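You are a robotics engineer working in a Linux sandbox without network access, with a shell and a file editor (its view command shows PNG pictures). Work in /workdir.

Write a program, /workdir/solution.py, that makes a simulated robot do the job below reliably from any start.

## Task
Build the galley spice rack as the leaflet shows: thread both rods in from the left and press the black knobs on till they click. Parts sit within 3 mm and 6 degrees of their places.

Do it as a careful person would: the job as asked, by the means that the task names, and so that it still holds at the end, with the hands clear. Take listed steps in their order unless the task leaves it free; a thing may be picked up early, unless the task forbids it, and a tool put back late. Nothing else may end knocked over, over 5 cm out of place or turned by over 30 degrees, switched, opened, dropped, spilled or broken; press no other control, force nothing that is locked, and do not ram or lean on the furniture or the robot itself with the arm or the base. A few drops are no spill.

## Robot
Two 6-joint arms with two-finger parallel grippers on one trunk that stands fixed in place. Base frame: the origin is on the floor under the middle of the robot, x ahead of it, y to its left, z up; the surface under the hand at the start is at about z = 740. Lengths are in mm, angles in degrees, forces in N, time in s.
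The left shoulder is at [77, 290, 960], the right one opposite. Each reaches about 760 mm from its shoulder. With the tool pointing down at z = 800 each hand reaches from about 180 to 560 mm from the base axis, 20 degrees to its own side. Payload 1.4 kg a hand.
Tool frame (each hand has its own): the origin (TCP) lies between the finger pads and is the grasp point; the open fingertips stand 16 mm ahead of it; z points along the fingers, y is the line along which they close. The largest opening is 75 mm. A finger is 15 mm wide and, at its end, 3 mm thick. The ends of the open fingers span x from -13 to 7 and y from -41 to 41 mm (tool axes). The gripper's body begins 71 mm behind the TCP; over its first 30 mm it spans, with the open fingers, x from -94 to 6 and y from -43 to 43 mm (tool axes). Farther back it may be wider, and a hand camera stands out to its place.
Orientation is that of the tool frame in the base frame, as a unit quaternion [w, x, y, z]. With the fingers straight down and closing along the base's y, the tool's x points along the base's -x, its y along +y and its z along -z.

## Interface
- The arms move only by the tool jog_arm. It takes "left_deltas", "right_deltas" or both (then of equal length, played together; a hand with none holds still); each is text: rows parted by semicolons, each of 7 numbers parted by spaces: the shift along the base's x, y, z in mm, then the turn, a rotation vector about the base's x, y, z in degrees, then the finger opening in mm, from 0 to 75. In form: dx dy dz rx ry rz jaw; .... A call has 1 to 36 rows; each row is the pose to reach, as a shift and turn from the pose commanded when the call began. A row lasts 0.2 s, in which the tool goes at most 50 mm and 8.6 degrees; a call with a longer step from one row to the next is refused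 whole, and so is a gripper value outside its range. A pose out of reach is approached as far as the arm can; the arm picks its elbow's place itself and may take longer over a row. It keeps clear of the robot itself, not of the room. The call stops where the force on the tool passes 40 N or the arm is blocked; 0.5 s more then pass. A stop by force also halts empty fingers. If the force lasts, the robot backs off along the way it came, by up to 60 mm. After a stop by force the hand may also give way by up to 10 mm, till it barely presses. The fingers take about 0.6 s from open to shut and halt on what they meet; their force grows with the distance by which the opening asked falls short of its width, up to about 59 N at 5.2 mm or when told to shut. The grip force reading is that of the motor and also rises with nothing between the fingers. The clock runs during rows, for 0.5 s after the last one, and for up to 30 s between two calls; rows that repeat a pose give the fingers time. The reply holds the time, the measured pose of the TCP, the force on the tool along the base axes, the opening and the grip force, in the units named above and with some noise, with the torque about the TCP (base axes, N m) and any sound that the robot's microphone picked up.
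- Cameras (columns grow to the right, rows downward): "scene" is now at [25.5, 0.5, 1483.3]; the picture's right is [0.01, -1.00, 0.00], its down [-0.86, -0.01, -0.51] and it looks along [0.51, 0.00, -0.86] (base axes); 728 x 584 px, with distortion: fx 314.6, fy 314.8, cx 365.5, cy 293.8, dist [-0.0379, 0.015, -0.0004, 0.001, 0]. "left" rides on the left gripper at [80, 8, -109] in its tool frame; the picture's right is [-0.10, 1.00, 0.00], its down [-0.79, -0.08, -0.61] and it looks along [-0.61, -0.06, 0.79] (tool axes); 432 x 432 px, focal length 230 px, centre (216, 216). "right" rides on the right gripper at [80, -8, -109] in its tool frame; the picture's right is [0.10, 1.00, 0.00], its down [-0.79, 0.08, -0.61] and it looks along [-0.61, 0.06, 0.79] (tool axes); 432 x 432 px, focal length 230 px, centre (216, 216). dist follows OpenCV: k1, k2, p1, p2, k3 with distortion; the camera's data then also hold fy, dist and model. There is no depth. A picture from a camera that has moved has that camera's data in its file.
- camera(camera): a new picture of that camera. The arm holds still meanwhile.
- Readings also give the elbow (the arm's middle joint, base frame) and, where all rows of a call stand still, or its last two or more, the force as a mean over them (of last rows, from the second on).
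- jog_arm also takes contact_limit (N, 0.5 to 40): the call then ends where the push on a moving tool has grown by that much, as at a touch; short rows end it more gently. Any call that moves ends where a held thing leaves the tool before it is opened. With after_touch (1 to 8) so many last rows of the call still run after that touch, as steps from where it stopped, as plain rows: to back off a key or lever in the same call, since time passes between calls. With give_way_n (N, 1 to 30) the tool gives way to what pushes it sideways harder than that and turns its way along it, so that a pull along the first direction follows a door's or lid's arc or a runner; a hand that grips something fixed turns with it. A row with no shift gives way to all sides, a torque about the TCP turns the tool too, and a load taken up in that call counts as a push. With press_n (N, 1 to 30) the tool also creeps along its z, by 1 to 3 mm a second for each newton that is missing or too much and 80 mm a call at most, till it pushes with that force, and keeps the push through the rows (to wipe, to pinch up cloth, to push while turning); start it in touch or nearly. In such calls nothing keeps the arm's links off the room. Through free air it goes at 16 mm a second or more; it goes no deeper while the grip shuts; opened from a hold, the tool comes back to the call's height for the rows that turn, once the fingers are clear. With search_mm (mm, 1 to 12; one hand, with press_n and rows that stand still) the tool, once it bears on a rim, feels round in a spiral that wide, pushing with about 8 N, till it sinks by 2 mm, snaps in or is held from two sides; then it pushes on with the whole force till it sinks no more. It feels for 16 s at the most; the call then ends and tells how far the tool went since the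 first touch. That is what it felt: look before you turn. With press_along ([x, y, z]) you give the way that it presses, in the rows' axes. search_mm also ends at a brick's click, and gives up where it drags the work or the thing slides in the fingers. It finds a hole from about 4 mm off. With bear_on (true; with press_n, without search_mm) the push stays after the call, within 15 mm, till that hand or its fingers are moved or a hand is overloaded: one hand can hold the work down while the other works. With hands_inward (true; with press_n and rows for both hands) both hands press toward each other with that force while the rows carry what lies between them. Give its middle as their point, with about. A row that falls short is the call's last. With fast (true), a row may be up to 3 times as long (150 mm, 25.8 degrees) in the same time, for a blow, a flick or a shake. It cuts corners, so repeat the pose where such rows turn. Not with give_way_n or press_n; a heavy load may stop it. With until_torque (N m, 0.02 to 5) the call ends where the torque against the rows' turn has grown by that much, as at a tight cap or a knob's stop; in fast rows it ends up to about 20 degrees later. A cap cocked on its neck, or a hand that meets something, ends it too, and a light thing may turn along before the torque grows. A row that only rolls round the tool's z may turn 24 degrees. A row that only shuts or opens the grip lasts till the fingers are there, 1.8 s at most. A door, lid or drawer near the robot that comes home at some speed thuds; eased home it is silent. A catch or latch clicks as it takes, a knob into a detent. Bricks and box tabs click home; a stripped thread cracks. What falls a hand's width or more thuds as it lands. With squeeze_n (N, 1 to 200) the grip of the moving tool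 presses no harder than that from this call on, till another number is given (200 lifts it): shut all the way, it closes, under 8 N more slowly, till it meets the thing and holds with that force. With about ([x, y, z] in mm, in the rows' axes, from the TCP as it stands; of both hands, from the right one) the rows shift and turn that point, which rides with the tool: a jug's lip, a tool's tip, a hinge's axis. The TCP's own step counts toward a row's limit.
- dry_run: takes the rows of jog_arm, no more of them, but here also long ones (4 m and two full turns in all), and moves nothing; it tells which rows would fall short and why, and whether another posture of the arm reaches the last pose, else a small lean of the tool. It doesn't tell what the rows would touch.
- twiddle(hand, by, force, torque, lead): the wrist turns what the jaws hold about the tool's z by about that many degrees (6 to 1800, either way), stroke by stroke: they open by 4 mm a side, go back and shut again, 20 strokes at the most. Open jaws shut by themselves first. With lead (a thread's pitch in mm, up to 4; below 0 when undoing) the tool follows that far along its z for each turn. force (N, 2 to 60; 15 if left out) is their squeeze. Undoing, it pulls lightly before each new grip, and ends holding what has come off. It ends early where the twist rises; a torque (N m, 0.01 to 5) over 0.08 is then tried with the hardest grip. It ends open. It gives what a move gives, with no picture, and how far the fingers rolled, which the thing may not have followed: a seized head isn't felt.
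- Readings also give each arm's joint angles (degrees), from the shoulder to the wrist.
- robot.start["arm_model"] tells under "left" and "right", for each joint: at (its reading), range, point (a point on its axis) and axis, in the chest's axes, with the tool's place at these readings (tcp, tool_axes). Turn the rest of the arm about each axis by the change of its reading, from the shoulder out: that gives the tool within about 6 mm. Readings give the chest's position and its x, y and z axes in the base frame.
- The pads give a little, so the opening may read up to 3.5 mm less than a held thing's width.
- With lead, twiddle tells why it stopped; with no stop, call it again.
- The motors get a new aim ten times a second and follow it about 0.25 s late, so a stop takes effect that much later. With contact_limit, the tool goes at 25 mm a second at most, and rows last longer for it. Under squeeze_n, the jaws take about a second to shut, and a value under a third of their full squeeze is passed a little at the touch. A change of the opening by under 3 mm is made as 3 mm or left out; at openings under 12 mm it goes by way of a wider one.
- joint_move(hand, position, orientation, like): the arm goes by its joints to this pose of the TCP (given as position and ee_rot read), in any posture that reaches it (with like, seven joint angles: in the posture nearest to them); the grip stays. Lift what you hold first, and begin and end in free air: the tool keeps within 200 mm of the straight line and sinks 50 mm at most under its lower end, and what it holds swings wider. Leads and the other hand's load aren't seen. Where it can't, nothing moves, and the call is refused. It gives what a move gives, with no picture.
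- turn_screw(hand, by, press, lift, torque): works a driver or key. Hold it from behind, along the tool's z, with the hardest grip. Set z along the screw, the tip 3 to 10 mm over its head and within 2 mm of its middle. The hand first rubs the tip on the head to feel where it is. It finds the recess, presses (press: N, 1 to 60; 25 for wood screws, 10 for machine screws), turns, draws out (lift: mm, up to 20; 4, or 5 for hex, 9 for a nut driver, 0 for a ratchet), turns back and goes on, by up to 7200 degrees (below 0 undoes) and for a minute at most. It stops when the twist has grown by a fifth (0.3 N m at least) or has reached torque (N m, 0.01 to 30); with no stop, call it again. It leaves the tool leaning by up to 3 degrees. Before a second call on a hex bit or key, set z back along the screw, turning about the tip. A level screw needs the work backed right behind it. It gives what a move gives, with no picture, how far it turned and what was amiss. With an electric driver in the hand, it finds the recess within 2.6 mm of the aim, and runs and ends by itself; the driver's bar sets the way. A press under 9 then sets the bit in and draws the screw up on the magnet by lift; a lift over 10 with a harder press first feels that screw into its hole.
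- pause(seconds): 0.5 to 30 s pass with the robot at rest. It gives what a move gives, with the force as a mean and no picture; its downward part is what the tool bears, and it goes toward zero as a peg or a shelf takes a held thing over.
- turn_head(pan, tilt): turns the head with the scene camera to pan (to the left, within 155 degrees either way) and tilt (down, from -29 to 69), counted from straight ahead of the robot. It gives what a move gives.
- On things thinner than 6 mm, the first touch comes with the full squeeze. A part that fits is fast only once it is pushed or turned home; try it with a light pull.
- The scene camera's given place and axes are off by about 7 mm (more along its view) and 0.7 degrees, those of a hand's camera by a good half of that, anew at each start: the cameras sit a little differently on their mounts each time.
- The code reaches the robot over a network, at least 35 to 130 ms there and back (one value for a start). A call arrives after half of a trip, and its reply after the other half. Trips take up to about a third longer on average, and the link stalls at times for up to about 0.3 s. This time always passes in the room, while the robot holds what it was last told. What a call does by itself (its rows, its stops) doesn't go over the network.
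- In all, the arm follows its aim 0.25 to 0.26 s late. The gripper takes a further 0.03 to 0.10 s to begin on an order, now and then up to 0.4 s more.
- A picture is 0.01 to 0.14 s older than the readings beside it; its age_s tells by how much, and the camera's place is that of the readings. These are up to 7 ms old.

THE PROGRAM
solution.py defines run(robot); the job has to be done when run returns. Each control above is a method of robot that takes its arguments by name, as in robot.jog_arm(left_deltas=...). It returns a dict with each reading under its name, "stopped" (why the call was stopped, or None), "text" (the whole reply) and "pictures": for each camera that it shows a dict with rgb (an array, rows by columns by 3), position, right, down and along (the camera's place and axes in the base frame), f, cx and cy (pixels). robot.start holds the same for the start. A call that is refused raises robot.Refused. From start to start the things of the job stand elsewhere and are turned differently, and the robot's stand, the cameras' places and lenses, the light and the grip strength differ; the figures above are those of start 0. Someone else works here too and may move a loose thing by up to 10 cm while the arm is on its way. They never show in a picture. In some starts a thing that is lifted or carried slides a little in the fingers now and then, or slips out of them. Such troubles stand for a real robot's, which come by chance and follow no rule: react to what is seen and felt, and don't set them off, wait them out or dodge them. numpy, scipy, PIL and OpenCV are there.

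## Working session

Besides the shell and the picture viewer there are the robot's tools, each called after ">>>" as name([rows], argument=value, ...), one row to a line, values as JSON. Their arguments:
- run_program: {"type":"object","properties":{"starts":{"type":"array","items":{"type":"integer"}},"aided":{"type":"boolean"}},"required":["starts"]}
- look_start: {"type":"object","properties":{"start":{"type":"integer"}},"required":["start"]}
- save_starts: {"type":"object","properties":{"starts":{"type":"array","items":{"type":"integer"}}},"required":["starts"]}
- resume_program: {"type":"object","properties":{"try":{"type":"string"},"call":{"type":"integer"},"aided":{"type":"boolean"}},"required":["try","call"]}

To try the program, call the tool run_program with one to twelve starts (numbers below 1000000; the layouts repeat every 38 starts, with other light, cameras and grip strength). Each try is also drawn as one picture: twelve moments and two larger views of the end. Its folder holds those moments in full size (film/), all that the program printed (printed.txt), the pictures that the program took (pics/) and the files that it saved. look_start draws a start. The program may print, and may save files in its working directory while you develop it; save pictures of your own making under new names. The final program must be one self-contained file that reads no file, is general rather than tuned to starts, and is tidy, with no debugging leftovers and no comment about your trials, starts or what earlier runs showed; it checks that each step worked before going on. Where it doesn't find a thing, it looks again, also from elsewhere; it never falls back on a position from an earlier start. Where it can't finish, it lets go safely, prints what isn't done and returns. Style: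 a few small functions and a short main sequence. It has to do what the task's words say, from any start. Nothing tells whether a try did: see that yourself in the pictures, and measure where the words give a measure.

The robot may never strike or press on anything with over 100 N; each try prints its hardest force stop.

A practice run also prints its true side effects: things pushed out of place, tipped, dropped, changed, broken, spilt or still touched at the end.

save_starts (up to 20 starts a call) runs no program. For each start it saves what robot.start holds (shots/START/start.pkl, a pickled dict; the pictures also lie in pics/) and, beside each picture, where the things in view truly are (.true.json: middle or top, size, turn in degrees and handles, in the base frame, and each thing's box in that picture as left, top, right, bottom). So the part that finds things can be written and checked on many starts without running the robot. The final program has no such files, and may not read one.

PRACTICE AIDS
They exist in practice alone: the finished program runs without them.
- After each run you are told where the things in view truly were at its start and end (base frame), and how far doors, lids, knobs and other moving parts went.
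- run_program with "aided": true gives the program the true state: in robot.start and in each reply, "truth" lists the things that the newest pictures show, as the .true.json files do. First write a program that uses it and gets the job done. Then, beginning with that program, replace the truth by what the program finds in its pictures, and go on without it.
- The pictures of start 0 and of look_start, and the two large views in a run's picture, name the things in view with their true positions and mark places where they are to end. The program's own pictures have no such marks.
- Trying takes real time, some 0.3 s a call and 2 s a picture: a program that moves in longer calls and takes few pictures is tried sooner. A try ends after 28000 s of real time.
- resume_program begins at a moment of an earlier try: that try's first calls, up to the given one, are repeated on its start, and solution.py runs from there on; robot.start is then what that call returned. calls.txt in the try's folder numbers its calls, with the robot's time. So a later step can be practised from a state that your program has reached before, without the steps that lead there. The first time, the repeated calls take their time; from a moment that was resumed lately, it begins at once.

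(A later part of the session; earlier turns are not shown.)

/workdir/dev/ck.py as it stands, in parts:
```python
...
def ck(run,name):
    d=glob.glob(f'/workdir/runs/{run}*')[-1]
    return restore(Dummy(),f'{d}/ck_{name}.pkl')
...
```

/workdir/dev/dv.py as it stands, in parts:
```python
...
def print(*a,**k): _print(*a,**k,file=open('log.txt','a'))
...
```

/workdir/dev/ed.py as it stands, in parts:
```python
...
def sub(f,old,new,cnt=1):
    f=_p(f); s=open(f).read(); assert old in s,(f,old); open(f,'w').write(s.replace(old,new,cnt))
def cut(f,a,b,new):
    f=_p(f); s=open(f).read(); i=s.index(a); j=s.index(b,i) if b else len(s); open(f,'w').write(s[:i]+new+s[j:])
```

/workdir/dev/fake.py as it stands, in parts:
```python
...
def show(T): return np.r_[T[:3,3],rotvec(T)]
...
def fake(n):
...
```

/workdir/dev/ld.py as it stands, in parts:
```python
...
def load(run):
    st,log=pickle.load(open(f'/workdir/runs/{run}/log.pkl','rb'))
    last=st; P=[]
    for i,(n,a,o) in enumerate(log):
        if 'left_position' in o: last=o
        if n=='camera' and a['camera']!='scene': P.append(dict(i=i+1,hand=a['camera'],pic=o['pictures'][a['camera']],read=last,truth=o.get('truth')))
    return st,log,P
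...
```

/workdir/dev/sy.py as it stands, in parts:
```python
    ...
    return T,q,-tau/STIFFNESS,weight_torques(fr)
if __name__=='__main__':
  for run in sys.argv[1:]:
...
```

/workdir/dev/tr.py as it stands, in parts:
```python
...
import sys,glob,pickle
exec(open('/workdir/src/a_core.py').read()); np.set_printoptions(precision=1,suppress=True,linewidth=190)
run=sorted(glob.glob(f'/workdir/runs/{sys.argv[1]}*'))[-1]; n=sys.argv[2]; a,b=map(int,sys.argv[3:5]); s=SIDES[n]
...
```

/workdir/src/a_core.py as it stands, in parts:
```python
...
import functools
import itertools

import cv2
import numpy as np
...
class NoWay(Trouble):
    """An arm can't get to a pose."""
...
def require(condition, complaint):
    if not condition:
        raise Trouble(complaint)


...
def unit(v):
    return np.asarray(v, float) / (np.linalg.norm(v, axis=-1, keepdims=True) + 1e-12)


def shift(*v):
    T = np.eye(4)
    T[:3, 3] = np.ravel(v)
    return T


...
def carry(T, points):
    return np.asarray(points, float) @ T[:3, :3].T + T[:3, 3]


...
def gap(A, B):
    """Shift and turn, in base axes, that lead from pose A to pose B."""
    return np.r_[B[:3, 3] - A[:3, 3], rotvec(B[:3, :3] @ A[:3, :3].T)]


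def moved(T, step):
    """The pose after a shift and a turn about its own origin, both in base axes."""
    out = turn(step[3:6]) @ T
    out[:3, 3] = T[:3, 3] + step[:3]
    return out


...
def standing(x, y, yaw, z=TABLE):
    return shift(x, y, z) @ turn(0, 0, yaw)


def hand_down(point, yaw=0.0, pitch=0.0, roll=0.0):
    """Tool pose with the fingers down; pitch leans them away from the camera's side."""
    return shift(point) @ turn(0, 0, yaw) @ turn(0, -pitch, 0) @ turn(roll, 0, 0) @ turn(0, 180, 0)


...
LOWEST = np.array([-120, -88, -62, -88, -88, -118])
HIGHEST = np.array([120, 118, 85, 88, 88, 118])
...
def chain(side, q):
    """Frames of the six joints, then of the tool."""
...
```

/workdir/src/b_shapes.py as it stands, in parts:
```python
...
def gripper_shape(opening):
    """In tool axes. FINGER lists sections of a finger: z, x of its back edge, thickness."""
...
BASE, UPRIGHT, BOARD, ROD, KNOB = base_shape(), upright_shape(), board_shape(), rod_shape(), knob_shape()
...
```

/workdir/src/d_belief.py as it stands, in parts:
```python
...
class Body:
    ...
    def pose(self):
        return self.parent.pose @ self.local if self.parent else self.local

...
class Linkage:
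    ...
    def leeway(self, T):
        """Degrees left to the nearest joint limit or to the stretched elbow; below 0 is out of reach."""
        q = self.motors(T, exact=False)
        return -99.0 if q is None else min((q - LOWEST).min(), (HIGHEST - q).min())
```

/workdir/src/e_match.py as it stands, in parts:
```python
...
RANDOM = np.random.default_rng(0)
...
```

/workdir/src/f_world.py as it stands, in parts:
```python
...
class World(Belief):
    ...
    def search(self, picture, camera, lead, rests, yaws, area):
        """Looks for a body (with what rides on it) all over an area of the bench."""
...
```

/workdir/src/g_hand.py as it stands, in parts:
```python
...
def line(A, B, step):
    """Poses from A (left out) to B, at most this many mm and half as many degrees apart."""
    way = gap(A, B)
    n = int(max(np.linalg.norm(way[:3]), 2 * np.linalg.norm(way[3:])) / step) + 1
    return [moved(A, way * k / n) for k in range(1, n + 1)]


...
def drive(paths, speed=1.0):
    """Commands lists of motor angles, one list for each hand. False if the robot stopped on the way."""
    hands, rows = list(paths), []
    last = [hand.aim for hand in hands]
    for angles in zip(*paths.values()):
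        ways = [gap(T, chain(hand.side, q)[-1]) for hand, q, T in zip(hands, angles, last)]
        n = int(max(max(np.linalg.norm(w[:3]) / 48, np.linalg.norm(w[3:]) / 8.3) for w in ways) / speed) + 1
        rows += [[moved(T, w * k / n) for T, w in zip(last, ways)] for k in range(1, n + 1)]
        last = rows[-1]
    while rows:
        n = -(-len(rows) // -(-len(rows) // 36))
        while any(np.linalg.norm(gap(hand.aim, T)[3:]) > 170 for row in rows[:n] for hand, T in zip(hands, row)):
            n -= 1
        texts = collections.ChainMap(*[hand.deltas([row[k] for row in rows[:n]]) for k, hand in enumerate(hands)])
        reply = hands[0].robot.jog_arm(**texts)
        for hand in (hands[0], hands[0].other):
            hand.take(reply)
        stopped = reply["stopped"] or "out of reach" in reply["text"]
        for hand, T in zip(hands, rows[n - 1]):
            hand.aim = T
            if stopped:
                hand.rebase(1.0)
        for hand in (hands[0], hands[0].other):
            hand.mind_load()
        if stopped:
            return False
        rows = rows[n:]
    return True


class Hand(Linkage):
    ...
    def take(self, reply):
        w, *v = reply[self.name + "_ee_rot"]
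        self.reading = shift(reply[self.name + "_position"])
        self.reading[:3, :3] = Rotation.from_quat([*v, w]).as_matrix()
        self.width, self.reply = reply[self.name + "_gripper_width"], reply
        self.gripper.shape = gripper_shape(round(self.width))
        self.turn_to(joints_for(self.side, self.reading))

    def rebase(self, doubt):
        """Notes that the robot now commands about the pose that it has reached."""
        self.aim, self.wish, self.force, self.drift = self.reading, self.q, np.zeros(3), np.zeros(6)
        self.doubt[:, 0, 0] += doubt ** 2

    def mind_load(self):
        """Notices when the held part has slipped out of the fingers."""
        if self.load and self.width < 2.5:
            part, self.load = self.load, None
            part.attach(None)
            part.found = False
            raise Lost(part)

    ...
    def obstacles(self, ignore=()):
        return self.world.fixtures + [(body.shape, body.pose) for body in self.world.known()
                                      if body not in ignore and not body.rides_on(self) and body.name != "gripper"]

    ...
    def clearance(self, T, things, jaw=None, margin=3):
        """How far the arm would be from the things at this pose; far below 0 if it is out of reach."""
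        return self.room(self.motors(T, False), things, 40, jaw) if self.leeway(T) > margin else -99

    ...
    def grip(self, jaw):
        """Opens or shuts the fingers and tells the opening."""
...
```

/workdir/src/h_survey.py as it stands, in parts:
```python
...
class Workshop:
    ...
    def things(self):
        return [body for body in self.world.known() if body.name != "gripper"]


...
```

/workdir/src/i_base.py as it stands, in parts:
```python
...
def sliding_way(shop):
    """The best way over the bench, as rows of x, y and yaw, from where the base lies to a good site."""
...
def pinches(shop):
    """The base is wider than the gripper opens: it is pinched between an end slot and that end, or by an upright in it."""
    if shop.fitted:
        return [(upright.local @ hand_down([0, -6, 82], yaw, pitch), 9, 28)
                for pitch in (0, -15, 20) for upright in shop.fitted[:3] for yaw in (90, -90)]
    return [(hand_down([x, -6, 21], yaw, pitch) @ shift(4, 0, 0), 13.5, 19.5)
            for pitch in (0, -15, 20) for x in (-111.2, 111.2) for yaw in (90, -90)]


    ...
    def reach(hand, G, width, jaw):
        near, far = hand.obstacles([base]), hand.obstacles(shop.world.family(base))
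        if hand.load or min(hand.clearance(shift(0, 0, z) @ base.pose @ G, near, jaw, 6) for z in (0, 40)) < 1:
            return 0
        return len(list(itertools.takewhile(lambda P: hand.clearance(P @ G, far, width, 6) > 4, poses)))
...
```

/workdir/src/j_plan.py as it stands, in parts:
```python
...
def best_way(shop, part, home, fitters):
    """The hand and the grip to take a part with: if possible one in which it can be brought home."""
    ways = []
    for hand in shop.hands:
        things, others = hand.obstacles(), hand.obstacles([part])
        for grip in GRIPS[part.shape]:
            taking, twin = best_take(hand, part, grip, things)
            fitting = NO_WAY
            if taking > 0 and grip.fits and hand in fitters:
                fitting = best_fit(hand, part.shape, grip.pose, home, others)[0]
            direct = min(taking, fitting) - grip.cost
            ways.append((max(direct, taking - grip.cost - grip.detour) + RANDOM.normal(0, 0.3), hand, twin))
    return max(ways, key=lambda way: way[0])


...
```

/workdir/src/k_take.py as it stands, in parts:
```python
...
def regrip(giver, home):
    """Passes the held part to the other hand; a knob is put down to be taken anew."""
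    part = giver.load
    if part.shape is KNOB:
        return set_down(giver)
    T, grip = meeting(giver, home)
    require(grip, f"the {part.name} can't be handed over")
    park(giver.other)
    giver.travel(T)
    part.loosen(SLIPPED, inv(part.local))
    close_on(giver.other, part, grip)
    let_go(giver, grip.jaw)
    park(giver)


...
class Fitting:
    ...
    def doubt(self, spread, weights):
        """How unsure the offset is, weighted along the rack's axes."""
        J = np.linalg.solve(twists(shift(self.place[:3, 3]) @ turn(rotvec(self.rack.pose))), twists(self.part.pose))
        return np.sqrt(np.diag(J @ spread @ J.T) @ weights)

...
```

```bash
cd /workdir && cat src/c_look.py src/e_match.py dev/dv.py dev/full.py dev/e19.py dev/ck.py dev/ed.py mk.sh
```

```text
# ---------------------------------------------------------------- pictures

def pick(image, uv):
    """Values of an image at points (..., 2), between pixels too."""
    flat = uv.reshape(-1, 2).astype(np.float32)
    flat = np.vstack([flat, np.zeros((-len(flat) % 256, 2), np.float32)]).reshape(-1, 256, 2)
    values = cv2.remap(image, flat, None, cv2.INTER_LINEAR, borderMode=cv2.BORDER_REPLICATE)
    return values.reshape(-1, *image.shape[2:])[:uv[..., 0].size].reshape(*uv.shape[:-1], *image.shape[2:])


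def blurred(image, sigma):
    return cv2.GaussianBlur(image, (0, 0), sigma)


def slopes(image):
    return [cv2.Sobel(image, cv2.CV_32F, dx, 1 - dx, scale=0.125) for dx in (1, 0)]


def table_tint(rgb):
    """The colour of the bench, which is the commonest one in a picture from above."""
    pixels = blurred(rgb[:190].astype(np.float32), 2).reshape(-1, 3) + 1
    pixels = pixels[pixels.mean(1) > np.percentile(pixels.mean(1), 25)]
    hues = np.log(pixels[:, [0, 2]] / pixels[:, [1]])
    counts, a, b = np.histogram2d(*hues.T, 60, [[-0.6, 0.6]] * 2)
    i, j = np.unravel_index(blurred(counts, 1.5).argmax(), counts.shape)
    tint = np.median(pixels[np.abs(hues - [a[i] + 0.01, b[j] + 0.01]).max(1) < 0.04], 0)
    return tint / tint.mean()


class Picture:
    """A hand camera's picture with maps of wood, of black things and of edges."""

    def __init__(self, shot, tint):
        self.f, self.centre = shot["f"], np.array([shot["cx"], shot["cy"]]) - 0.5
        self.rgb = (shot["rgb"] / tint).astype(np.float32)
        self.size = np.array(self.rgb.shape[1::-1])
        r, g, b = cv2.split(blurred(self.rgb, 0.7))
        self.light = (r + g + b) / 3
        warmth = (r - b) / np.minimum(r + b + 12, 170)
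        wood = np.clip((warmth - 0.12) / 0.1, 0, 1)
        level = np.percentile(self.light[:200], 65)
        black = np.clip((0.66 - self.light / level) / 0.2, 0, 1) * np.clip((0.23 - (r - b) / (r + b + 60)) / 0.1, 0, 1)
        self.stuff = {"wood": wood, "black": black, "steel": 1 - wood}
        self.tone = {**self.stuff, "black": -2.5 * np.log(self.light + 12)}
        self.maps = {}

    def project(self, camera, points):
        local = (points - camera[:3, 3]) @ camera[:3, :3]
        return self.centre + self.f * local[..., :2] / np.maximum(local[..., 2:], 1)

    def rays(self, camera, uv):
        return np.c_[(uv - self.centre) / self.f, np.ones(len(uv))] @ camera[:3, :3].T

    def edge_map(self, stuff, sigma):
        """Per pixel: the way out of that stuff (2 values) and the lie of edges (2 values)."""
        if (stuff, sigma) not in self.maps:
            gx, gy = slopes(blurred(self.rgb, 0.7))
            a, b = (gx * gx - gy * gy).mean(2), (2 * gx * gy).mean(2)
            strength = np.hypot(a, b) + (0.035 * (self.light + 20)) ** 2
            lie = [blurred(c / strength, sigma) * np.hypot(sigma, 1.2) * 0.7 for c in (a, b)]
            out = [-c * np.hypot(sigma, 0.6) * 2.5 for c in slopes(blurred(self.stuff[stuff], sigma))]
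            self.maps[stuff, sigma] = cv2.merge(out + lie)
        return self.maps[stuff, sigma]

    def merit(self, stuff, sigma, uv, normal, bare):
        """How well points lie on edges; bare ones should also part the stuff from something else."""
        m = pick(self.edge_map(stuff, sigma), uv)
        nx, ny = normal[..., 0], normal[..., 1]
        lie = np.clip(m[..., 2] * (nx * nx - ny * ny) + m[..., 3] * 2 * nx * ny, -0.3, 1)
        out = np.clip(m[..., 0] * nx + m[..., 1] * ny, -0.5, 1)
        inside = ((uv > 0) & (uv < self.size - 1)).all(-1)
        return inside * np.where(bare, 0.7 * out + 0.3 * lie, 0.5 * lie)

    def find_edges(self, stuff, uv, normal, outline, bare, spread):
        """For each point the offset along its normal to the likeliest edge, and that edge's worth."""
        reach = np.ceil(3 * spread + 2.5)
        steps = np.arange(-reach, reach + 0.1, 0.5)
        at = uv[:, None] + steps[:, None] * normal[:, None]
        along = normal[:, None, ::-1] * [1, -1]
        colour = sum(pick(self.rgb, at + k * along) for k in (-1, 0, 1)) / 3
        colour = (colour[:, :-2] + 2 * colour[:, 1:-1] + colour[:, 2:]) / 4
        slope = np.linalg.norm(colour[:, 2:] - colour[:, :-2], axis=2) / np.sqrt(3)
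        steps = steps[2:-2]
        made, tone = (np.pad(pick(image[stuff], at), ((0, 0), (1, 1)), "edge") for image in (self.stuff, self.tone))
        before, after = made[:, :-6], made[:, 6:]
        worth = np.tanh(slope / (colour[:, 1:-1].mean(2) + 20) / 0.07)
        worth *= np.where(outline[:, None], before, np.minimum(before, after) if stuff == "wood" else 1)
        worth *= np.where(bare[:, None], 0.25 + 0.75 * np.clip(tone[:, :-6] - tone[:, 6:], 0, 1), 1)
        peak = (slope[:, 1:-1] >= slope[:, :-2]) & (slope[:, 1:-1] > slope[:, 2:])
        score = peak * worth[:, 1:-1] * np.sqrt(slope[:, 1:-1]) * np.exp(-0.5 * (steps[1:-1] / spread) ** 2)
        i, k = np.arange(len(uv)), score.argmax(1) + 1
        a, b, c = slope[i, k - 1], slope[i, k], slope[i, k + 1]
        offset = steps[k] + 0.25 * (c - a) / np.maximum(2 * b - a - c, 1e-6)
        return np.where(score.max(1) > 0, offset, 0), worth[i, k] * (score.max(1) > 1e-3)


def crossing(eye, targets, planes, margin):
    """Where the lines from the eye (0) to the targets (1) enter and leave a convex block."""
    start = planes[:, :3] @ eye + planes[:, 3] - margin
    rate = (targets - eye) @ planes[:, :3].T
    t = -start / np.where(np.abs(rate) < 1e-9, 1e-9, rate)
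    return np.where(rate <= -1e-9, t, 0).max(1), np.where(rate > -1e-9, t, np.inf).min(1)


def obstructed(eye, targets, placed, beyond=False):
    """Which targets have one of the placed shapes before them (or anywhere on their ray)."""
    hit = np.zeros(len(targets), bool)
    for shape, T, margin in placed:
        back = inv(T)
        local_eye, local = carry(back, eye), carry(back, targets)
        bounds = np.r_[np.c_[np.eye(3), -shape.high], np.c_[-np.eye(3), shape.low]]
        first, last = crossing(local_eye, local, bounds, margin)
        near = np.flatnonzero((first < last) & ~hit & (beyond | (first < 1)))
        for planes, _ in shape.blocks if len(near) else []:
            first, last = crossing(local_eye, local[near], planes, margin)
            hit[near] |= (first < last) & (beyond | (first < 1))
    return hit


class Edges:
    """The edge points of one placed shape that a camera should see."""

    def __init__(self, picture, camera, shape, T, placed):
        eye = camera[:3, 3]
        sight = carry(inv(T), eye) - shape.points
        front1, front2 = ((face * sight).sum(1) > 0 for face in (shape.face1, shape.face2))
        points = carry(T, shape.points)
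        uv = picture.project(camera, points)
        keep = np.where(shape.smooth, front1 != front2, front1 | front2)
        keep &= ((uv > 3) & (uv < picture.size - 4)).all(1) & ((points - eye) @ camera[:3, 2] > 30)
        keep[keep] = ~obstructed(eye, points[keep], placed)
        points, uv, self.outline = points[keep], uv[keep], (front1 != front2)[keep]
        self.points, self.index = points, np.flatnonzero(keep)
        along = picture.project(camera, points + shape.tangents[keep] @ T[:3, :3].T * 0.1) - uv
        span = np.linalg.norm(along, axis=1) + 1e-9
        normal = along[:, ::-1] * [1, -1] / span[:, None]
        outward = picture.project(camera, points + (shape.face1 + shape.face2)[keep] @ T[:3, :3].T * 0.1) - uv
        self.normal = normal * np.where((normal * outward).sum(1) < 0, -1, 1)[:, None]
        self.weight = np.minimum(span * 10 * shape.lengths[keep] / 4, 1)
        alike = [p for p in placed if p[0].stuff == shape.stuff]
        beside = eye + picture.rays(camera, uv + 2.5 * self.normal)
        self.bare = self.outline & ~obstructed(eye, beside, alike, beyond=True)
        if shape.stuff == "steel":
            self.bare = self.outline & obstructed(eye, beside, [p for p in placed if p[0].stuff == "wood"], True)
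        self.crowded = np.zeros(len(uv), bool)
        if len(uv) > 1:
            i, j = cKDTree(uv).query_pairs(4.0, output_type="ndarray").T
            apart = np.abs(((uv[i] - uv[j]) * self.normal[i]).sum(1))
            close = (np.abs((self.normal[i] * self.normal[j]).sum(1)) > 0.96) & (apart < 2.5)
            close &= np.abs(((shape.tangents[keep] @ T[:3, :3].T)[i] * unit(points[i] - points[j])).sum(1)) < 0.95
            self.crowded[i[close]] = self.crowded[j[close]] = True
        self.weight = self.weight * np.where(self.crowded, np.where(self.outline, 0.25, 0.02), 1)


def image_motion(picture, camera, points):
    """How the points move in the picture (n, 2, 6) with a shift and a turn about the base's origin."""
    local = (points - camera[:3, 3]) @ camera[:3, :3]
    depth = local[:, 2, None, None]
    g = picture.f * (camera[:3, :2].T[None] - local[:, :2, None] / depth * camera[:3, 2]) / depth
    return np.concatenate([g, np.cross(points[:, None], g) * np.pi / 180], 2)


# ---------------------------------------------------------------- matching shapes to a picture

OUTLINE_BIAS = {"wood": -0.19, "black": -0.3, "steel": 0.0}
RANDOM = np.random.default_rng(0)


class View:
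    """The edge points of a rigid group of shapes as a camera should see them, and how they move with it."""

    def __init__(self, picture, camera, T, group, others):
        self.picture, self.camera, self.T, self.stuff = picture, camera, T, group[0][0].stuff
        placed = [(shape, T @ local, -0.3) for shape, local in group]
        parts = [Edges(picture, camera, shape, pose, placed + others) for shape, pose, _ in placed
                 if shape.stuff == self.stuff]
        self.points, self.normal, self.weight, self.outline, self.bare = (
            np.concatenate([getattr(part, key) for part in parts])
            for key in ("points", "normal", "weight", "outline", "bare"))
        self.uv = picture.project(camera, self.points)
        self.motion = image_motion(picture, camera, self.points) @ twists(T)
        self.across = np.einsum("ni,nij->nj", self.normal, self.motion)
        self.amount = self.weight.sum()

    def blur(self, spread):
        """By how many pixels each point may be off its edge."""
        return np.sqrt(np.einsum("ni,ij,nj->n", self.across, spread, self.across).clip(0))

    def sample(self, n):
        return np.searchsorted(self.weight.cumsum(), (np.arange(n) + 0.5) / n * self.amount)

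    def rough_step(self, spread, start):
        """Tries many poses round the start, ever nearer together, and gives the step to the best."""
        k = self.sample(160)
        size, precision = np.percentile(self.blur(spread)[k], 80), np.linalg.pinv(spread, 1e-10)
        mean, scatter = -start, spread * 1.5
        for sigma, n in [stage for stage in ((5, 3000), (3, 1200), (2, 500)) if stage[0] < size + 1] + [(1.2, 400)]:
            steps = RANDOM.multivariate_normal(mean, scatter, n, check_valid="ignore")
            uv = self.uv[k] + np.moveaxis(self.motion[k] @ steps.T, 2, 0)
            score = self.picture.merit(self.stuff, sigma, uv, self.normal[k], self.bare[k]).mean(1)
            score -= 0.006 * np.einsum("ni,ij,nj->n", steps + start, precision, steps + start)
            best = steps[np.argsort(-score)[:15]]
            mean, scatter = best[:4].mean(0), np.cov(best.T) * 0.7 + scatter * 0.02
        return mean

    def fine_step(self, spread, start, reaches):
        """Least squares on the nearest edges: the step, its information and the share of edges found."""
        step = np.zeros(6)
        for reach in reaches:
            uv = self.uv + self.motion @ step + self.normal * (self.outline * OUTLINE_BIAS[self.stuff])[:, None]
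            miss, worth = self.picture.find_edges(self.stuff, uv, self.normal, self.outline, self.bare, reach)
            weight = self.weight * worth / (1 + (2 * miss / reach) ** 2)
            information = self.across.T @ (self.across * weight[:, None]) * 2
            pull = self.across.T @ (weight * miss) * 2 + information @ (start + step)
            step = np.linalg.solve(np.eye(6) + spread @ information, spread @ pull) - start
        found = worth * np.exp(-0.5 * (miss / 0.7) ** 2)
        return step, information, np.average(found, weights=self.weight * np.where(self.outline, 1, 0.4))


def match(picture, camera, T, group, others, spread):
    """Fits a group near pose T. Gives pose, information, quality and amount of edges; None if not in view."""
    pose = T
    for stage in range(3):
        view, start = View(picture, camera, pose, group, others), step_of(inv(T) @ pose)
        if view.amount < 6:
            return None
        if stage == 0:
            blur = np.percentile(view.blur(spread)[view.sample(50)], 80)
        if blur > (0.8, 5, np.inf)[stage]:
            step = view.rough_step(spread if stage == 0 else spread * 0.1, start * 0)
        else:
            step, information, quality = view.fine_step(spread, start, (2, 1.5, 1.2) if blur > 0.8 else (1.2, 1, 1))
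        pose = pose @ nudge(step)
    return pose, information, quality, view.amount


def floored(information, sigma):
    """The information that is left when errors of this size lie on top of what was measured."""
    return np.linalg.solve(np.eye(6) + information * np.square(sigma), information)


# ================================================================ development harness
import pickle, time, sys, os, traceback
np.set_printoptions(precision=2,suppress=True,linewidth=170)
class Rec:
    def __init__(s,r): s.r=r; s.start=r.start; s.log=[]; s.Refused=r.Refused; s.truth={}; s.n0=0
    def __getstate__(s): return {'n0':s.n0+len(s.log)}
    def __setstate__(s,d): s.__dict__.update(d)
    def __getattr__(s,n):
        f=getattr(s.r,n)
        def g(**k):
            o=f(**k); s.log.append((n,k,o))
            if o.get('stopped'): print('   STOP',s.n,n,o['stopped'])
            for l in o['text'].split('\n'):
                if 'out of reach' in l or 'fall short' in l or 'leant' in l or 'sound' in l or 'hear' in l or 'click' in l or 'thud' in l: print('   SOUND',s.n,l[:150])
            return o
        return g
    @property
    def n(s): return s.n0+len(s.log)
    def save(s): open('n0','w').write(str(s.n0)); pickle.dump((s.start,s.log),open('log.pkl','wb'))
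def overlay(rgb,pic,C,W,s=2):
    im=cv2.resize(rgb,None,fx=s,fy=s,interpolation=cv2.INTER_CUBIC)
    for b in W.known():
        v=View(pic,C,b.pose,*W.scene([b]))
        for p,ba,o in zip((v.uv+.5)*s-.5,v.bare,v.outline): cv2.circle(im,(int(round(p[0]*8)),int(round(p[1]*8))),5,(0,255,0) if ba else (0,255,255) if o else (255,0,255),-1,cv2.LINE_AA,3)
    return im
_look=Hand.look; LOUD=[1]
def look(s,*a,**k):
    flush(); os.makedirs('ov',exist_ok=True); Pk(open(f'ov/{s.robot.n+1:03d}.pkl','wb')).dump(s); o=_look(s,*a,**k); pickle.dump(s.robot.log[-1][2]['pictures'][s.name],open(f'ov/{s.robot.n:03d}.shot','wb'))
    LOG[:]=[l for l in LOG if LOUD[0]>1 or (LOUD[0] and l[0]!='gripper' and l[3]>(90 if l[2]>.5 else 25) or l[0] in LOUD[1:])]; LOG and (print(f'  look {s.robot.n} {s.name[0]}',end=' '), flush(True))
    cv2.imwrite(f'ov/{s.robot.n:03d}.jpg',overlay(s.robot.log[-1][2]['pictures'][s.name]['rgb'],s.picture,s.camera.pose,s.world)[:700,:,::-1],[1,92])
    return o
Hand.look=look
def fmt(l):
    if l[0]=='search': return f'    search {l[1]}{l[2][:4]}'
    if l[0]=='poise': return f'[poise {l[1]} {l[2].round(1)}]'
    if l[0]=='say': return '['+' '.join(str(np.round(x,2)) if not isinstance(x,str) else x for x in l[1:])+']'
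    return f'{l[0][:9]}{"*" if l[1]>1 else ""}:{l[2]:.2f}/{l[3]:.0f}/{np.linalg.norm(l[4][:3]):.1f}'
OUT=[]
_print=print
def print(*a,**k): _print(*a,**k,file=open('log.txt','a'))
def flush(force=False):
    LOG[:]=[l for l in LOG if LOUD[0]>1 or not (l[0]=='say' and l[1]=='push' or l[0]=='poise' and l[1]<8)]
    if LOG or force: print(' '.join(map(fmt,LOG)).replace('np.float64',''))
    del LOG[:]
SHAPES={k:v for k,v in globals().items() if isinstance(v,Shape)}
class Pk(pickle.Pickler):
    def persistent_id(s,o):
        if isinstance(o,Shape):
            for k,v in SHAPES.items():
                if v is o: return ('S',k)
        if isinstance(o,Grip): return ('G',tuple(o))
        if isinstance(o,Picture) or (isinstance(o,np.ndarray) and o.ndim==3 and o.dtype==np.uint8): return ('N',None)
        if isinstance(o,type) and o.__name__ in ('Workshop','World','Hand','Body','Rec','Shape'): return ('S',o.__name__)
class Up(pickle.Unpickler):
    def persistent_load(s,p): return globals()[p[1]] if p[0]=='S' else Grip(*p[1]) if p[0]=='G' else None
def checkpoint(shop,name):
    flush(); print(f'== {name} at call {shop.left.robot.n} t={shop.left.reply["t"]} cpu={time.process_time():.0f}')
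    for h in shop.hands: h.reply={k:v for k,v in h.reply.items() if k!='pictures'}
    Pk(open(f'ck_{name}.pkl','wb')).dump(shop)
def restore(robot,path):
    shop=Up(open(path,'rb')).load(); n0=shop.left.robot.n0; robot.n0=n0
    shop.world.screens=[]; shop.robot=robot
    if not hasattr(shop,'bad_sites'): shop.bad_sites=[]
    for h in shop.hands:
        h.robot=robot; h.picture=Picture({'f':230,'cx':216,'cy':216,'rgb':np.ones((432,432,3))},1)
        if not hasattr(h,'drift'): h.drift=np.zeros(6)
        if not hasattr(h,'force'): h.force=np.zeros(3)
        if not hasattr(h,'doubt'): h.friction,h.sense,h.doubt=FRICTION,np.zeros(6),np.tile(np.eye(2)*.3**2,(6,1,1))
    return shop
def show(T): return np.r_[T[:3,3],rotvec(T)]
def truth(shop,name):
    o=shop.left.robot.camera(camera='scene'); return [(t['centre'],t['yaw'],t['tilt']) for t in o.get('truth',[]) if name in t['name']]
def run(robot):
    robot=Rec(robot)
    try: main(robot)
    except Exception: flush(); print(traceback.format_exc()); _print(traceback.format_exc()[-600:])
    finally: flush(); robot.save()

def tr(shop):
    o=shop.left.robot.camera(camera='scene').get('truth')
    if o: print('  T',[(t['name'][-4:],[int(v) for v in t['centre']]) for t in o if any(k in t['name'] for k in ('end knob','guard','base','rack ')) and t['centre'][0]<385])
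STEP=[0,0]; SAID=[]; LAST=[99]
class Enough(Exception): pass
def HOOK(shop,t):
    k,n=STEP[0],shop.left.robot.n
    if t is None:
        if n!=shop.left.robot.n0: checkpoint(shop,str(k))
        STEP[:]=[k+1,0]
        if k>=LAST[0]: raise Enough
    else:
        flush(); print(f"!! {k} @{n}: {t}"); SAID.append(f"{k}@{n}:{str(t)[4:30]}" if STEP[1]<4 else '+'); checkpoint(shop,f'{k}x{STEP[1]}'); STEP[1]+=1
def play(shop,last=99):
    LAST[0]=last
    try: build(shop); SAID.append('END%d'%len(shop.fitted))
    except Enough: pass
    finally: _print('; '.join(SAID),shop.left.robot.n)
def main(robot):
    LOUD[:]=[0]; shop=Workshop(robot); play(shop); tr(shop)
# offline: load a checkpoint with a dummy robot
exec(open('/workdir/dev/lk.py').read())
class Dummy:
    n=0; n0=0
    def dry_run(s,**k): return {'text':'ok'}
def ck(run,name):
    d=glob.glob(f'/workdir/runs/{run}*')[-1]
    return restore(Dummy(),f'{d}/ck_{name}.pkl')
def calls(run):
    d=glob.glob(f'/workdir/runs/{run}*')[-1]; n0=int(open(d+'/n0').read())
    return {n0+i+1:c for i,c in enumerate(pickle.load(open(d+'/log.pkl','rb'))[1])}
def _p(f): return '/workdir/'+(f if '/' in f else 'src/'+f)
def sub(f,old,new,cnt=1):
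    f=_p(f); s=open(f).read(); assert old in s,(f,old); open(f,'w').write(s.replace(old,new,cnt))
def cut(f,a,b,new):
    f=_p(f); s=open(f).read(); i=s.index(a); j=s.index(b,i) if b else len(s); open(f,'w').write(s[:i]+new+s[j:])
#!/bin/bash
cd /workdir; cat src/[a-y]_*.py dev/dv.py dev/full.py $1 > solution.py
```

```bash
cd /workdir && cp -r src old/src_ctx10a && cat > dev/oor.py <<'E'
import pickle,glob,sys
for d in sorted(glob.glob('/workdir/runs/06[789]*')):
    try: st,log=pickle.load(open(d+'/log.pkl','rb'))
    except Exception as e: continue
    for i,(n,k,o) in enumerate(log):
        if n=='jog_arm' and ('out of reach' in o['text'] or o['stopped']):
            rows=[v.count(';')+1 for v in k.values()]
            print(d[-11:],i+1,list(k),rows,repr(o['stopped'])[:120],'|',[l[:260] for l in o['text'].split('\n') if 'reach' in l or 'row' in l][:1])
E
python3 dev/oor.py | cut -c1-420 | head -50
```

```text
068_start28 376 ['left_deltas'] [25] None | ['left hand out of reach, approached as far as the arm can: row 10 (row 10: joint 4 at its end (1 is at the shoulder); short by 17.0 mm and 4.0 degrees)']
069_start18 374 ['left_deltas'] [10] None | ['left hand out of reach, approached as far as the arm can: row 4 (row 4: joint 6 at its end (1 is at the shoulder); short by 4.0 mm and 0.0 degrees)']
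069_start18 376 ['left_deltas'] [6] None | ['left hand out of reach, approached as far as the arm can: row 2 (row 2: joint 6 at its end (1 is at the shoulder); short by 8.0 mm and 1.0 degrees)']
069_start18 410 ['left_deltas'] [7] None | ['left hand out of reach, approached as far as the arm can: row 1 (row 1: joint 4 at its end (1 is at the shoulder); short by 5.0 mm and 1.0 degrees)']
069_start34 269 ['left_deltas'] [15] 'stopped in row 15 (left hand): the held thing left the tool; the commanded pose is now the measured one' | ['stopped in row 15 (left hand): the held thing left the tool; the commanded pose is now the measured one']
069_start35 898 ['right_deltas', 'left_deltas'] [9, 9] 'stopped in row 6 (right hand): the force on the tool passed its limit at 41 N (the readings are from after the stop); t | ['stopped in row 6 (right hand): the force on the tool passed its limit at 41 N (the readings are from after the stop); the commanded pose is now the measured one']
069_start53 183 ['left_deltas'] [25] 'stopped in row 6 (left hand): the held thing left the tool; the commanded pose is now the measured one' | ['stopped in row 6 (left hand): the held thing left the tool; the commanded pose is now the measured one']
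069_start53 615 ['right_deltas', 'left_deltas'] [12, 12] None | ['left hand out of reach, approached as far as the arm can: row 1 (row 1: joint 5 at its end (1 is at the shoulder); short by 15.0 mm and 6.0 degrees)']
069_start53 625 ['left_deltas'] [25] None | ['left hand out of reach, approached as far as the arm can: row 1 (row 1: joint 4, 5 at its end (1 is at the shoulder); short by 10.0 mm and 3.0 degrees)']
069_start53 626 ['left_deltas'] [6] None | ['left hand out of reach, approached as far as the arm can: row 2 (row 2: joint 4, 5 at its end (1 is at the shoulder); short by 18.0 mm and 1.0 degrees)']
069_start53 830 ['right_deltas'] [6] 'stopped in row 6 (right hand): the arm was blocked (forearm on something outside); the commanded pose is now the measur | ['stopped in row 6 (right hand): the arm was blocked (forearm on something outside); the commanded pose is now the measured one']
```

```bash
cd /workdir && python3 - <<'E'
exec(open('dev/ed.py').read())
sub('a_core.py','import itertools\n','import itertools\nimport re\n')
sub('g_hand.py','''        ways = [gap(T, chain(hand.side, q)[-1]) for hand, q, T in zip(hands, angles, last)]
''','''        ways = [gap(T, chain(hand.side, np.clip(q, LOWEST - 0.5, HIGHEST + 0.5))[-1]) for hand, q, T in zip(hands, angles, last)]
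''')
cut('g_hand.py','''        for hand in (hands[0], hands[0].other):
            hand.take(reply)''','''        rows = rows[n:]''','''        short = re.search(r"(\\w+) hand out of reach.*?row (\\d+).*?short by ([\\d.]+) mm and ([\\d.]+)", reply["text"])
        for hand in (hands[0], hands[0].other):
            hand.take(reply)
        for hand, T in zip(hands, rows[int(short[2]) - 1 if short else n - 1]):
            hand.aim = T
            if reply["stopped"]:
                hand.rebase()
            elif short and short[1] == hand.name:
                hand.fall_short(float(short[3]), float(short[4]))
        for hand in (hands[0], hands[0].other):
            hand.mind_load()
        if short or reply["stopped"]:
            return False
''')
cut('g_hand.py','    def rebase(self, doubt):','    def mind_load','''    def rebase(self):
        """Notes that the robot now commands about the pose that it has reached."""
        self.aim, self.force = self.reading, np.zeros(3)
        self.fall_short(0, 0)

    def fall_short(self, length, angle):
        """Notes that the robot commands a pose so much short of the one that it was given."""
        back = gap(self.aim, self.reading)
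        self.aim = moved(self.aim, np.r_[unit(back[:3]) * length, unit(back[3:]) * angle])
        self.wish, self.drift = self.q, np.zeros(6)
        self.doubt[:, 0, 0] += 1

''')
sub('j_plan.py','''            direct = min(taking, fitting) - grip.cost
            ways.append((max(direct, taking - grip.cost - grip.detour) + RANDOM.normal(0, 0.3), hand, twin))
''','''            direct, indirect = min(taking, fitting), taking - grip.detour
            ways.append((max(direct, indirect) - grip.cost + RANDOM.normal(0, 0.3), hand, twin._replace(fits=direct > indirect)))
''')
E
python3 - <<'E'
import pickle
st=pickle.load(open('/workdir/runs/069_start18/log.pkl','rb'))[0]
print([j['range'] for j in st['arm_model']['left']['joints']] if 'joints' in st['arm_model']['left'] else st['arm_model']['left'])
E
grep -h -o "out of reach[^|]*" runs/0[2-6]*/log.txt | sed 's/[0-9.]\+/N/g' | sort | uniq -c | sort -rn | head; cat dev/lk.py; cat dev/p6.py
```

```text
{'at': [-18.45, 7.32, 0.0, 101.94, 72.14, 90.7, -17.86], 'range': [[-148.0, 173.0], [-88.0, 118.0], [0.0, 0.0], [2.0, 175.0], [-88.0, 88.0], [2.0, 178.0], [-118.0, 118.0]], 'point': [[60.0, 300.0, -40.9], [79.0, 306.3, 0.0], [79.0, 306.3, 0.0], [110.9, 317.0, 261.8], [349.1, 396.4, 237.6], [384.8, 408.4, 162.7], [346.4, 396.0, 128.4]], 'axis': [[0.0, 0.0, -1.0], [-0.3165, 0.9486, 0.0], [0.0, 0.0, 0.0], [-0.3165, 0.9486, 0.0], [-0.3165, 0.9486, 0.0], [0.9483, 0.3164, -0.0245], [0.0271, -0.0038, 0.9996]], 'slides': [False, False, False, False, False, False, False], 'tcp': [298.9, 396.0, -1.4], 'tool_axes': [[-0.9996, -0.0103, 0.027], [-0.0102, 0.9999, 0.0041], [-0.0271, 0.0038, -0.9996]]}
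     13 out of reach, approached as far as the arm can: row N (row N: joint N at its end (N is at the shoulder); short by N mm and N degrees)
      2 out of reach, approached as far as the arm can: row N (row N: joint N, N at its end (N is at the shoulder); short by N mm and N degrees
      1 out of reach, approached as far as the arm can: row N (row N: the arm would meet the robot's body; short by N mm and N degrees)
# offline access to saved looks: h,pic=saved(run,idx)
import sys,pickle,glob,time
exec(''.join(open(f).read() for f in sorted(glob.glob('/workdir/src/[a-y]_*.py')))+open('/workdir/dev/dv.py').read())
print=_print
def saved(run,i):
    d=glob.glob(f'/workdir/runs/{run}*')[-1] if '/' not in run else run
    h=Up(open(f'{d}/ov/{i:03d}.pkl','rb')).load(); h.shot=pickle.load(open(f'{d}/ov/{i:03d}.shot','rb'))
    h.picture=Picture(h.shot,h.tint); h.world.screens=h.other.parts(h.other.q)[1:4]; return h
def looks(run): return sorted(int(f[-8:-5]) for f in glob.glob(f'/workdir/runs/{run}*/ov/*.shot'))
def body(h,name,k=0): return [b for b in h.world.bodies if b.name==name][k]
def zoom(h,b,T=None,s=4,half=110):
    T=b.pose if T is None else T; v=View(h.picture,h.camera.pose,T,*h.world.scene([b])); c=np.clip(np.median(v.uv,0).astype(int),half,432-half)-half
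    im=cv2.resize(h.shot['rgb'][c[1]:c[1]+2*half,c[0]:c[0]+2*half],None,fx=s,fy=s,interpolation=cv2.INTER_CUBIC)
    uv=v.uv+v.normal*(v.outline*OUTLINE_BIAS[v.stuff])[:,None]
    miss,worth=h.picture.find_edges(v.stuff,uv,v.normal,v.outline,v.bare,1); f=worth*np.exp(-.5*(miss/.7)**2)
    for p,g,w in zip((v.uv-c+.5)*s-.5,f,worth): cv2.circle(im,(int(p[0]*8),int(p[1]*8)),9,(0,255,0) if g>.6 else (0,128,255) if w<.5 else (255,0,0),-1,cv2.LINE_AA,3)
    return im
def sheet(ims): cv2.imwrite('/workdir/pics/m.png',np.hstack(ims)[...,::-1])
# offline feasibility of every step with the site that sliding_way chooses
exec(open('/workdir/dev/fake.py').read())
def desc(sc,hand,g): return f'{hand.name[0]}{sc:.0f}'
for n in map(int,sys.argv[1:]):
    shop=fake(n); t=time.process_time(); w=sliding_way(shop); shop.base.local=standing(*w[-1]); out=[f'{w[-1].round(0)} {time.process_time()-t:.0f}s']
    def step(parts,home,fitters):
        parts=[p for p in parts if p not in shop.fitted]; H=shop.base.pose@home
        (sc,hand,g),part=max(((best_way(shop,p,H,fitters),p) for p in parts),key=lambda c:c[0][0])
        s=desc(sc,hand,g)
        part.put(inv(g.pose),np.zeros(6),hand); hand.load=part
        if hand not in fitters or best_fit(hand,part.shape,g.pose,H,hand.obstacles())[0]<0 or not g.fits:
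            if part.shape is KNOB: s+='*relay'
            else:
                T,gg=meeting(hand,H); s+='*NOMEET' if T is None else '*'
        hand.load=None; part.put(home,np.zeros(6),shop.base); shop.fitted.append(part); out.append(s)
    for x in SLOTS[::-1]: step(shop.uprights,shift(x,.7,18),shop.hands)
    out.append('B'); step([shop.board],shift(0,28,18),shop.hands); out.append('R')
    for z in (46,78): step(shop.rods,shift(4,-28,z),[shop.left])
    out.append('K')
    for z in (46,78):
        try: G=pressing_pose(shop.left,shop.base,[-109.5,-28,z],0); out.append(f'p{softness(shop.left,shop.base.pose@G,shop.base):.1f}')
        except NoWay: out.append('NOPRESS')
        step(shop.knobs,standing(116,-28,180,z),[shop.right])
    print(n,' '.join(out),flush=True)
```

```bash
cd /workdir && python3 - <<'E'
exec(open('dev/ed.py').read())
sub('g_hand.py','np.clip(q, LOWEST - 0.5, HIGHEST + 0.5)','np.clip(q, 1.5 - HIGHEST, HIGHEST - 1.5)')
E
cat dev/fake.py; cat > dev/q1.py <<'E'
exec(open('/workdir/dev/ck.py').read())
shop=ck('069_start32','0'); base=shop.base; print(show(base.pose))
for b in shop.things():
    if b.parent is None: print(b.name,show(b.pose))
for pitch in (-40,-30,-15,0,20,35):
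  for x in (-111.2,111.2):
    for yaw in (90,-90):
      G=hand_down([x,-6,21],yaw,pitch)@shift(4,0,0); o=[]
      for hand in shop.hands:
        near=hand.obstacles([base])
        o.append([(round(hand.leeway(shift(0,0,z)@base.pose@G)),round(hand.clearance(shift(0,0,z)@base.pose@G,near,19.5,-50)) if hand.leeway(shift(0,0,z)@base.pose@G)>-50 else None) for z in (0,40)])
      print(pitch,x,yaw,o)
E
python3 dev/q1.py; grep -v "^ *look" runs/069_start32/log.txt | head -30 | cut -c1-250
```

```text
# offline: a shop with the true layout and a perfect dummy robot
import sys,pickle,glob,time
src=''.join(open(f).read() for f in sorted(glob.glob('/workdir/src/[a-y]_*.py')))
exec(src); np.set_printoptions(precision=1,suppress=True,linewidth=170)
def show(T): return np.r_[T[:3,3],rotvec(T)]
LAY=pickle.load(open('/workdir/dev/layouts.pkl','rb'))
class R: start=pickle.load(open('/workdir/runs/015_start0/log.pkl','rb'))[0]
def fake(n):
    shop=Workshop(R); ts=LAY[n]; g=lambda k:[t for t in ts if k in t['name']]
    def put(b,c,yaw,z=TABLE): b.local=standing(c[0],c[1],yaw,z); b.found=True
    put(shop.base,g('base')[0]['centre'],g('base')[0]['yaw'])
    for h,k,off in zip(shop.holders,('rack upright','rack back','rod'),(7,0,0)):
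        yaw=g(k)[0]['yaw']; c=np.mean([t['centre'] for t in g(k)],0)-turn(0,0,yaw)[:3,1]*off; put(h,c,yaw)
    for b,t in zip(shop.knobs,g('end knob')): put(b,t['centre'],t['yaw'],TABLE+9.5)
    for h in shop.hands: h.turn_to(h.angles(hand_down([280,370*h.side,1010],0,10))); h.wish=h.q
    fence(shop)
    return shop
[ 243.15 -168.09  739.99   -0.01   -0.    -95.49]
base [ 243.15 -168.09  739.99   -0.01   -0.    -95.49]
upright holder [394.7   88.26 740.01   0.01   0.   -83.28]
board holder [ 525.16   14.04  740.      0.      0.   -103.33]
rod rest [ 557.03 -297.38  739.98   -0.     -0.01  -81.3 ]
knob [ 449.43 -212.21  749.34    0.      0.     74.24]
knob [ 348.89 -354.63  749.33   -0.      0.     83.11]
-40 -111.2 90 [[(-7, 7), (-11, 25)], [(21, 7), (16, 19)]]
-40 -111.2 -90 [[(16, -40), (16, -40)], [(19, -40), (19, -41)]]
-40 111.2 90 [[(-99, None), (-99, None)], [(30, 7), (24, 32)]]
-40 111.2 -90 [[(-99, None), (-99, None)], [(-67, None), (-99, None)]]
-30 -111.2 90 [[(11, 6), (5, 29)], [(32, 6), (26, 21)]]
-30 -111.2 -90 [[(14, -40), (14, -31)], [(15, -40), (15, -22)]]
-30 111.2 90 [[(-99, None), (-99, None)], [(40, 6), (33, 17)]]
-30 111.2 -90 [[(-99, None), (-99, None)], [(-99, None), (-28, -81)]]
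-15 -111.2 90 [[(29, -12), (23, 9)], [(46, -11), (39, 2)]]
-15 -111.2 -90 [[(10, -33), (10, -33)], [(8, -36), (8, -36)]]
-15 111.2 90 [[(-99, None), (-99, None)], [(39, -27), (40, -10)]]
-15 111.2 -90 [[(-99, None), (-99, None)], [(-41, -65), (-41, -51)]]
0 -111.2 90 [[(45, -39), (38, -11)], [(56, -38), (51, -20)]]
0 -111.2 -90 [[(5, -17), (5, -18)], [(1, -15), (0, -14)]]
0 111.2 90 [[(-99, None), (-99, None)], [(25, -39), (28, -45)]]
0 111.2 -90 [[(-99, None), (-99, None)], [(-48, -31), (-48, -33)]]
20 -111.2 90 [[(55, -40), (55, -41)], [(44, -40), (46, -41)]]
20 -111.2 -90 [[(-4, 2), (-5, 7)], [(-11, 2), (-11, 6)]]
20 111.2 90 [[(-99, None), (-99, None)], [(6, -41), (11, -44)]]
20 111.2 -90 [[(-99, None), (-99, None)], [(-54, None), (-54, None)]]
35 -111.2 90 [[(49, -41), (49, -41)], [(38, -41), (40, -41)]]
35 -111.2 -90 [[(-13, 2), (-13, 24)], [(-21, 2), (-21, 22)]]
35 111.2 90 [[(-99, None), (-99, None)], [(-8, -66), (-2, -54)]]
35 111.2 -90 [[(-99, None), (-99, None)], [(-57, None), (-57, None)]]
    search base[((0.22), (0.24), 109), ((0.19), (0.21), 100)]
    search base[((0.83), (0.89), 145), ((0.78), (0.83), 140), ((0.77), (0.83), 140), ((0.83), (0.89), 145)]
    search rod rest[((0.29), (0.32), 115), ((0.16), (0.18), 117), ((0.29), (0.32), 115), ((0.21), (0.23), 107)]
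    search rod rest[((0.64), (0.73), 75), ((0.64), (0.73), 75), ((0.22), (0.24), 110), ((0.29), (0.33), 74)]
    search knob[((0.56), (0.91), 16), ((0.17), (0.28), 16), ((0.55), (0.9), 16), ((0.5), (0.84), 15)]
    search knob[((0.41), (0.72), 13), ((0.54), (0.82), 19), ((0.1), (0.2), 11), ((0.22), (0.38), 13)]
    search upright holder[((0.78), (0.81), 256), ((0.47), (0.49), 260), ((0.6), (0.62), 223), ((0.78), (0.81), 256)]
    search board holder[((0.27), (0.29), 150), ((0.43), (0.46), 174)]
    search board holder[((0.8), (0.86), 131), ((0.53), (0.56), 172), ((0.53), (0.56), 172), ((0.2), (0.2), 228)]
== 0 at call 91 t=202.1 cpu=28
[slide 12 0 left [-111.2  -10.    21. ] [ 243.15 -168.09  739.99   -0.01   -0.    -95.49] [ 350. -140.  744.   -0.   -0. -105.]] [take upright left -65.8 [   0.     -6.     72.   -124.72  124.72    5.45]]
[regrip -1000.0]
!! 1 @100: the upright can't be handed over
== 1x0 at call 100 t=226.6 cpu=35
[slide 12 0 left [-111.2  -10.    21. ] [ 243.36 -168.09  740.     -0.01   -0.    -95.47] [ 350. -140.  744.   -0.   -0. -105.]] [regrip -1000.0]
!! 1 @100: the upright can't be handed over
== 1x1 at call 100 t=226.6 cpu=41
[slide 12 0 left [-111.2  -10.    21. ] [ 243.36 -168.09  740.     -0.01   -0.    -95.47] [ 350. -140.  744.   -0.   -0. -105.]] [regrip -1000.0]
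!! 1 @100: the upright can't be handed over
== 1x2 at call 100 t=226.6 cpu=46
[slide 12 0 left [-111.2  -10.    21. ] [ 243.36 -168.09  740.     -0.01   -0.    -95.47] [ 350. -140.  744.   -0.   -0. -105.]] [regrip -1000.0]
!! 1 @100: the upright can't be handed over
== 1x3 at call 100 t=226.6 cpu=51
[slide 12 0 left [-111.2  -10.    21. ] [ 243.36 -168.09  740.     -0.01   -0.    -95.47] [ 350. -140.  744.   -0.   -0. -105.]] [regrip -1000.0]
!! 1 @100: the upright can't be handed over
== 1x4 at call 100 t=226.6 cpu=57
[slide 12 0 left [-111.2  -10.    21. ] [ 243.36 -168.09  740.     -0.01   -0.    -95.47] [ 350. -140.  744.   -0.   -0. -105.]] [regrip -1000.0]
!! 1 @100: the upright can't be handed over
== 1x5 at call 100 t=226.6 cpu=62
[slide 12 0 left [-111.2  -10.    21. ] [ 243.36 -168.09  740.     -0.01   -0.    -95.47] [ 350. -140.  744.   -0.   -0. -105.]] [regrip -1000.0]
```

```bash
cd /workdir && cat > dev/q2.py <<'E'
exec(open('/workdir/dev/lk.py').read())
g=gripper_shape(20)
for pitch in (-40,-30,-15,0,20):
    G=hand_down([111.2,-6,21],90,pitch)@shift(4,0,0)
    pts=np.vstack([np.linspace(a,b,60) for _,c in g.blocks[:6] for a,b in itertools.combinations(c,2)])
    P=carry(G,pts); k=P[:,2]<18
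    print(pitch,P[k,1].min().round(1),P[k,1].max().round(1),P[:,2].min().round(1), 'tip',carry(G,[0,0,16]).round(1))
E
python3 dev/q2.py
```

```text
-40 -24.6 24.2 6.9 tip [111.2 -19.3  11.3]
-30 -23.4 14.8 5.7 tip [111.2 -17.5   9.1]
-15 -20.6 8.0 4.8 tip [111.2 -14.    6.6]
0 -16.8 5.8 5.0 tip [111.2 -10.    5. ]
20 -16.3 5.0 2.3 tip [111.2  -4.3   4.6]
```

```bash
cd /workdir && python3 - <<'E'
exec(open('dev/ed.py').read())
sub('i_base.py','''                for pitch in (0, -15, 20) for upright in''','''                for pitch in (0, -15, 20, -30) for upright in''')
sub('i_base.py','''hand_down([x, -6, 21], yaw, pitch) @ shift(4, 0, 0), 13.5, 19.5)
            for pitch in (0, -15, 20) for x''','''hand_down([x, -6, z], yaw, pitch) @ shift(4, 0, 0), 13.5, 19.5)
            for pitch, z in ((0, 21), (-15, 21), (20, 21), (-30, 24)) for x''')
sub('k_take.py','''    require(grip, f"the {part.name} can't be handed over")
''','''    if not grip:
        raise NoWay(f"the {part.name} can't be handed over")
''')
E
cat > dev/top.py <<'E'
# top views of layouts with the site that sliding_way chooses
exec(open('/workdir/dev/fake.py').read())
def draw(shop,site,n):
    im=np.full((300,400,3),255,np.uint8)
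    def px(p): return np.c_[(400-p[:,1])/2.2,(760-p[:,0])/2.2].astype(np.int32)
    for b in shop.things():
        for _,c in b.shape.blocks: cv2.polylines(im,[cv2.convexHull(px(carry(b.pose,c)))],True,(0,0,0) if b.shape is KNOB else (40,110,180),1)
    cv2.polylines(im,[cv2.convexHull(px(carry(site,BASE.corners)))],True,(0,160,0),1)
    cv2.line(im,*map(tuple,px(carry(site,[[-340,-28,0],[220,-28,0]])).tolist()),(0,160,0))
    cv2.line(im,*map(tuple,px(np.array([[150,400.],[150,-480]])).tolist()),(0,0,200))
    cv2.putText(im,f'{n} {show(site)[[0,1,5]].round()}',(5,15),0,.5,(0,0,0)); return im
if __name__=='__main__':
    ims=[]
    for n in map(int,sys.argv[1:]):
        shop=fake(n); w=sliding_way(shop); ims.append(draw(shop,standing(*w[-1]),n))
    ims+=[ims[0]*0]*(-len(ims)%4)
    cv2.imwrite('/workdir/pics/m.png',np.vstack([np.hstack(ims[i:i+4]) for i in range(0,len(ims),4)]))
E
time python3 dev/top.py 15 23 24 26 27 29 30 31 36 37 35 17
```

```text
real	1m3.082s
user	1m2.431s
sys	0m0.386s
```

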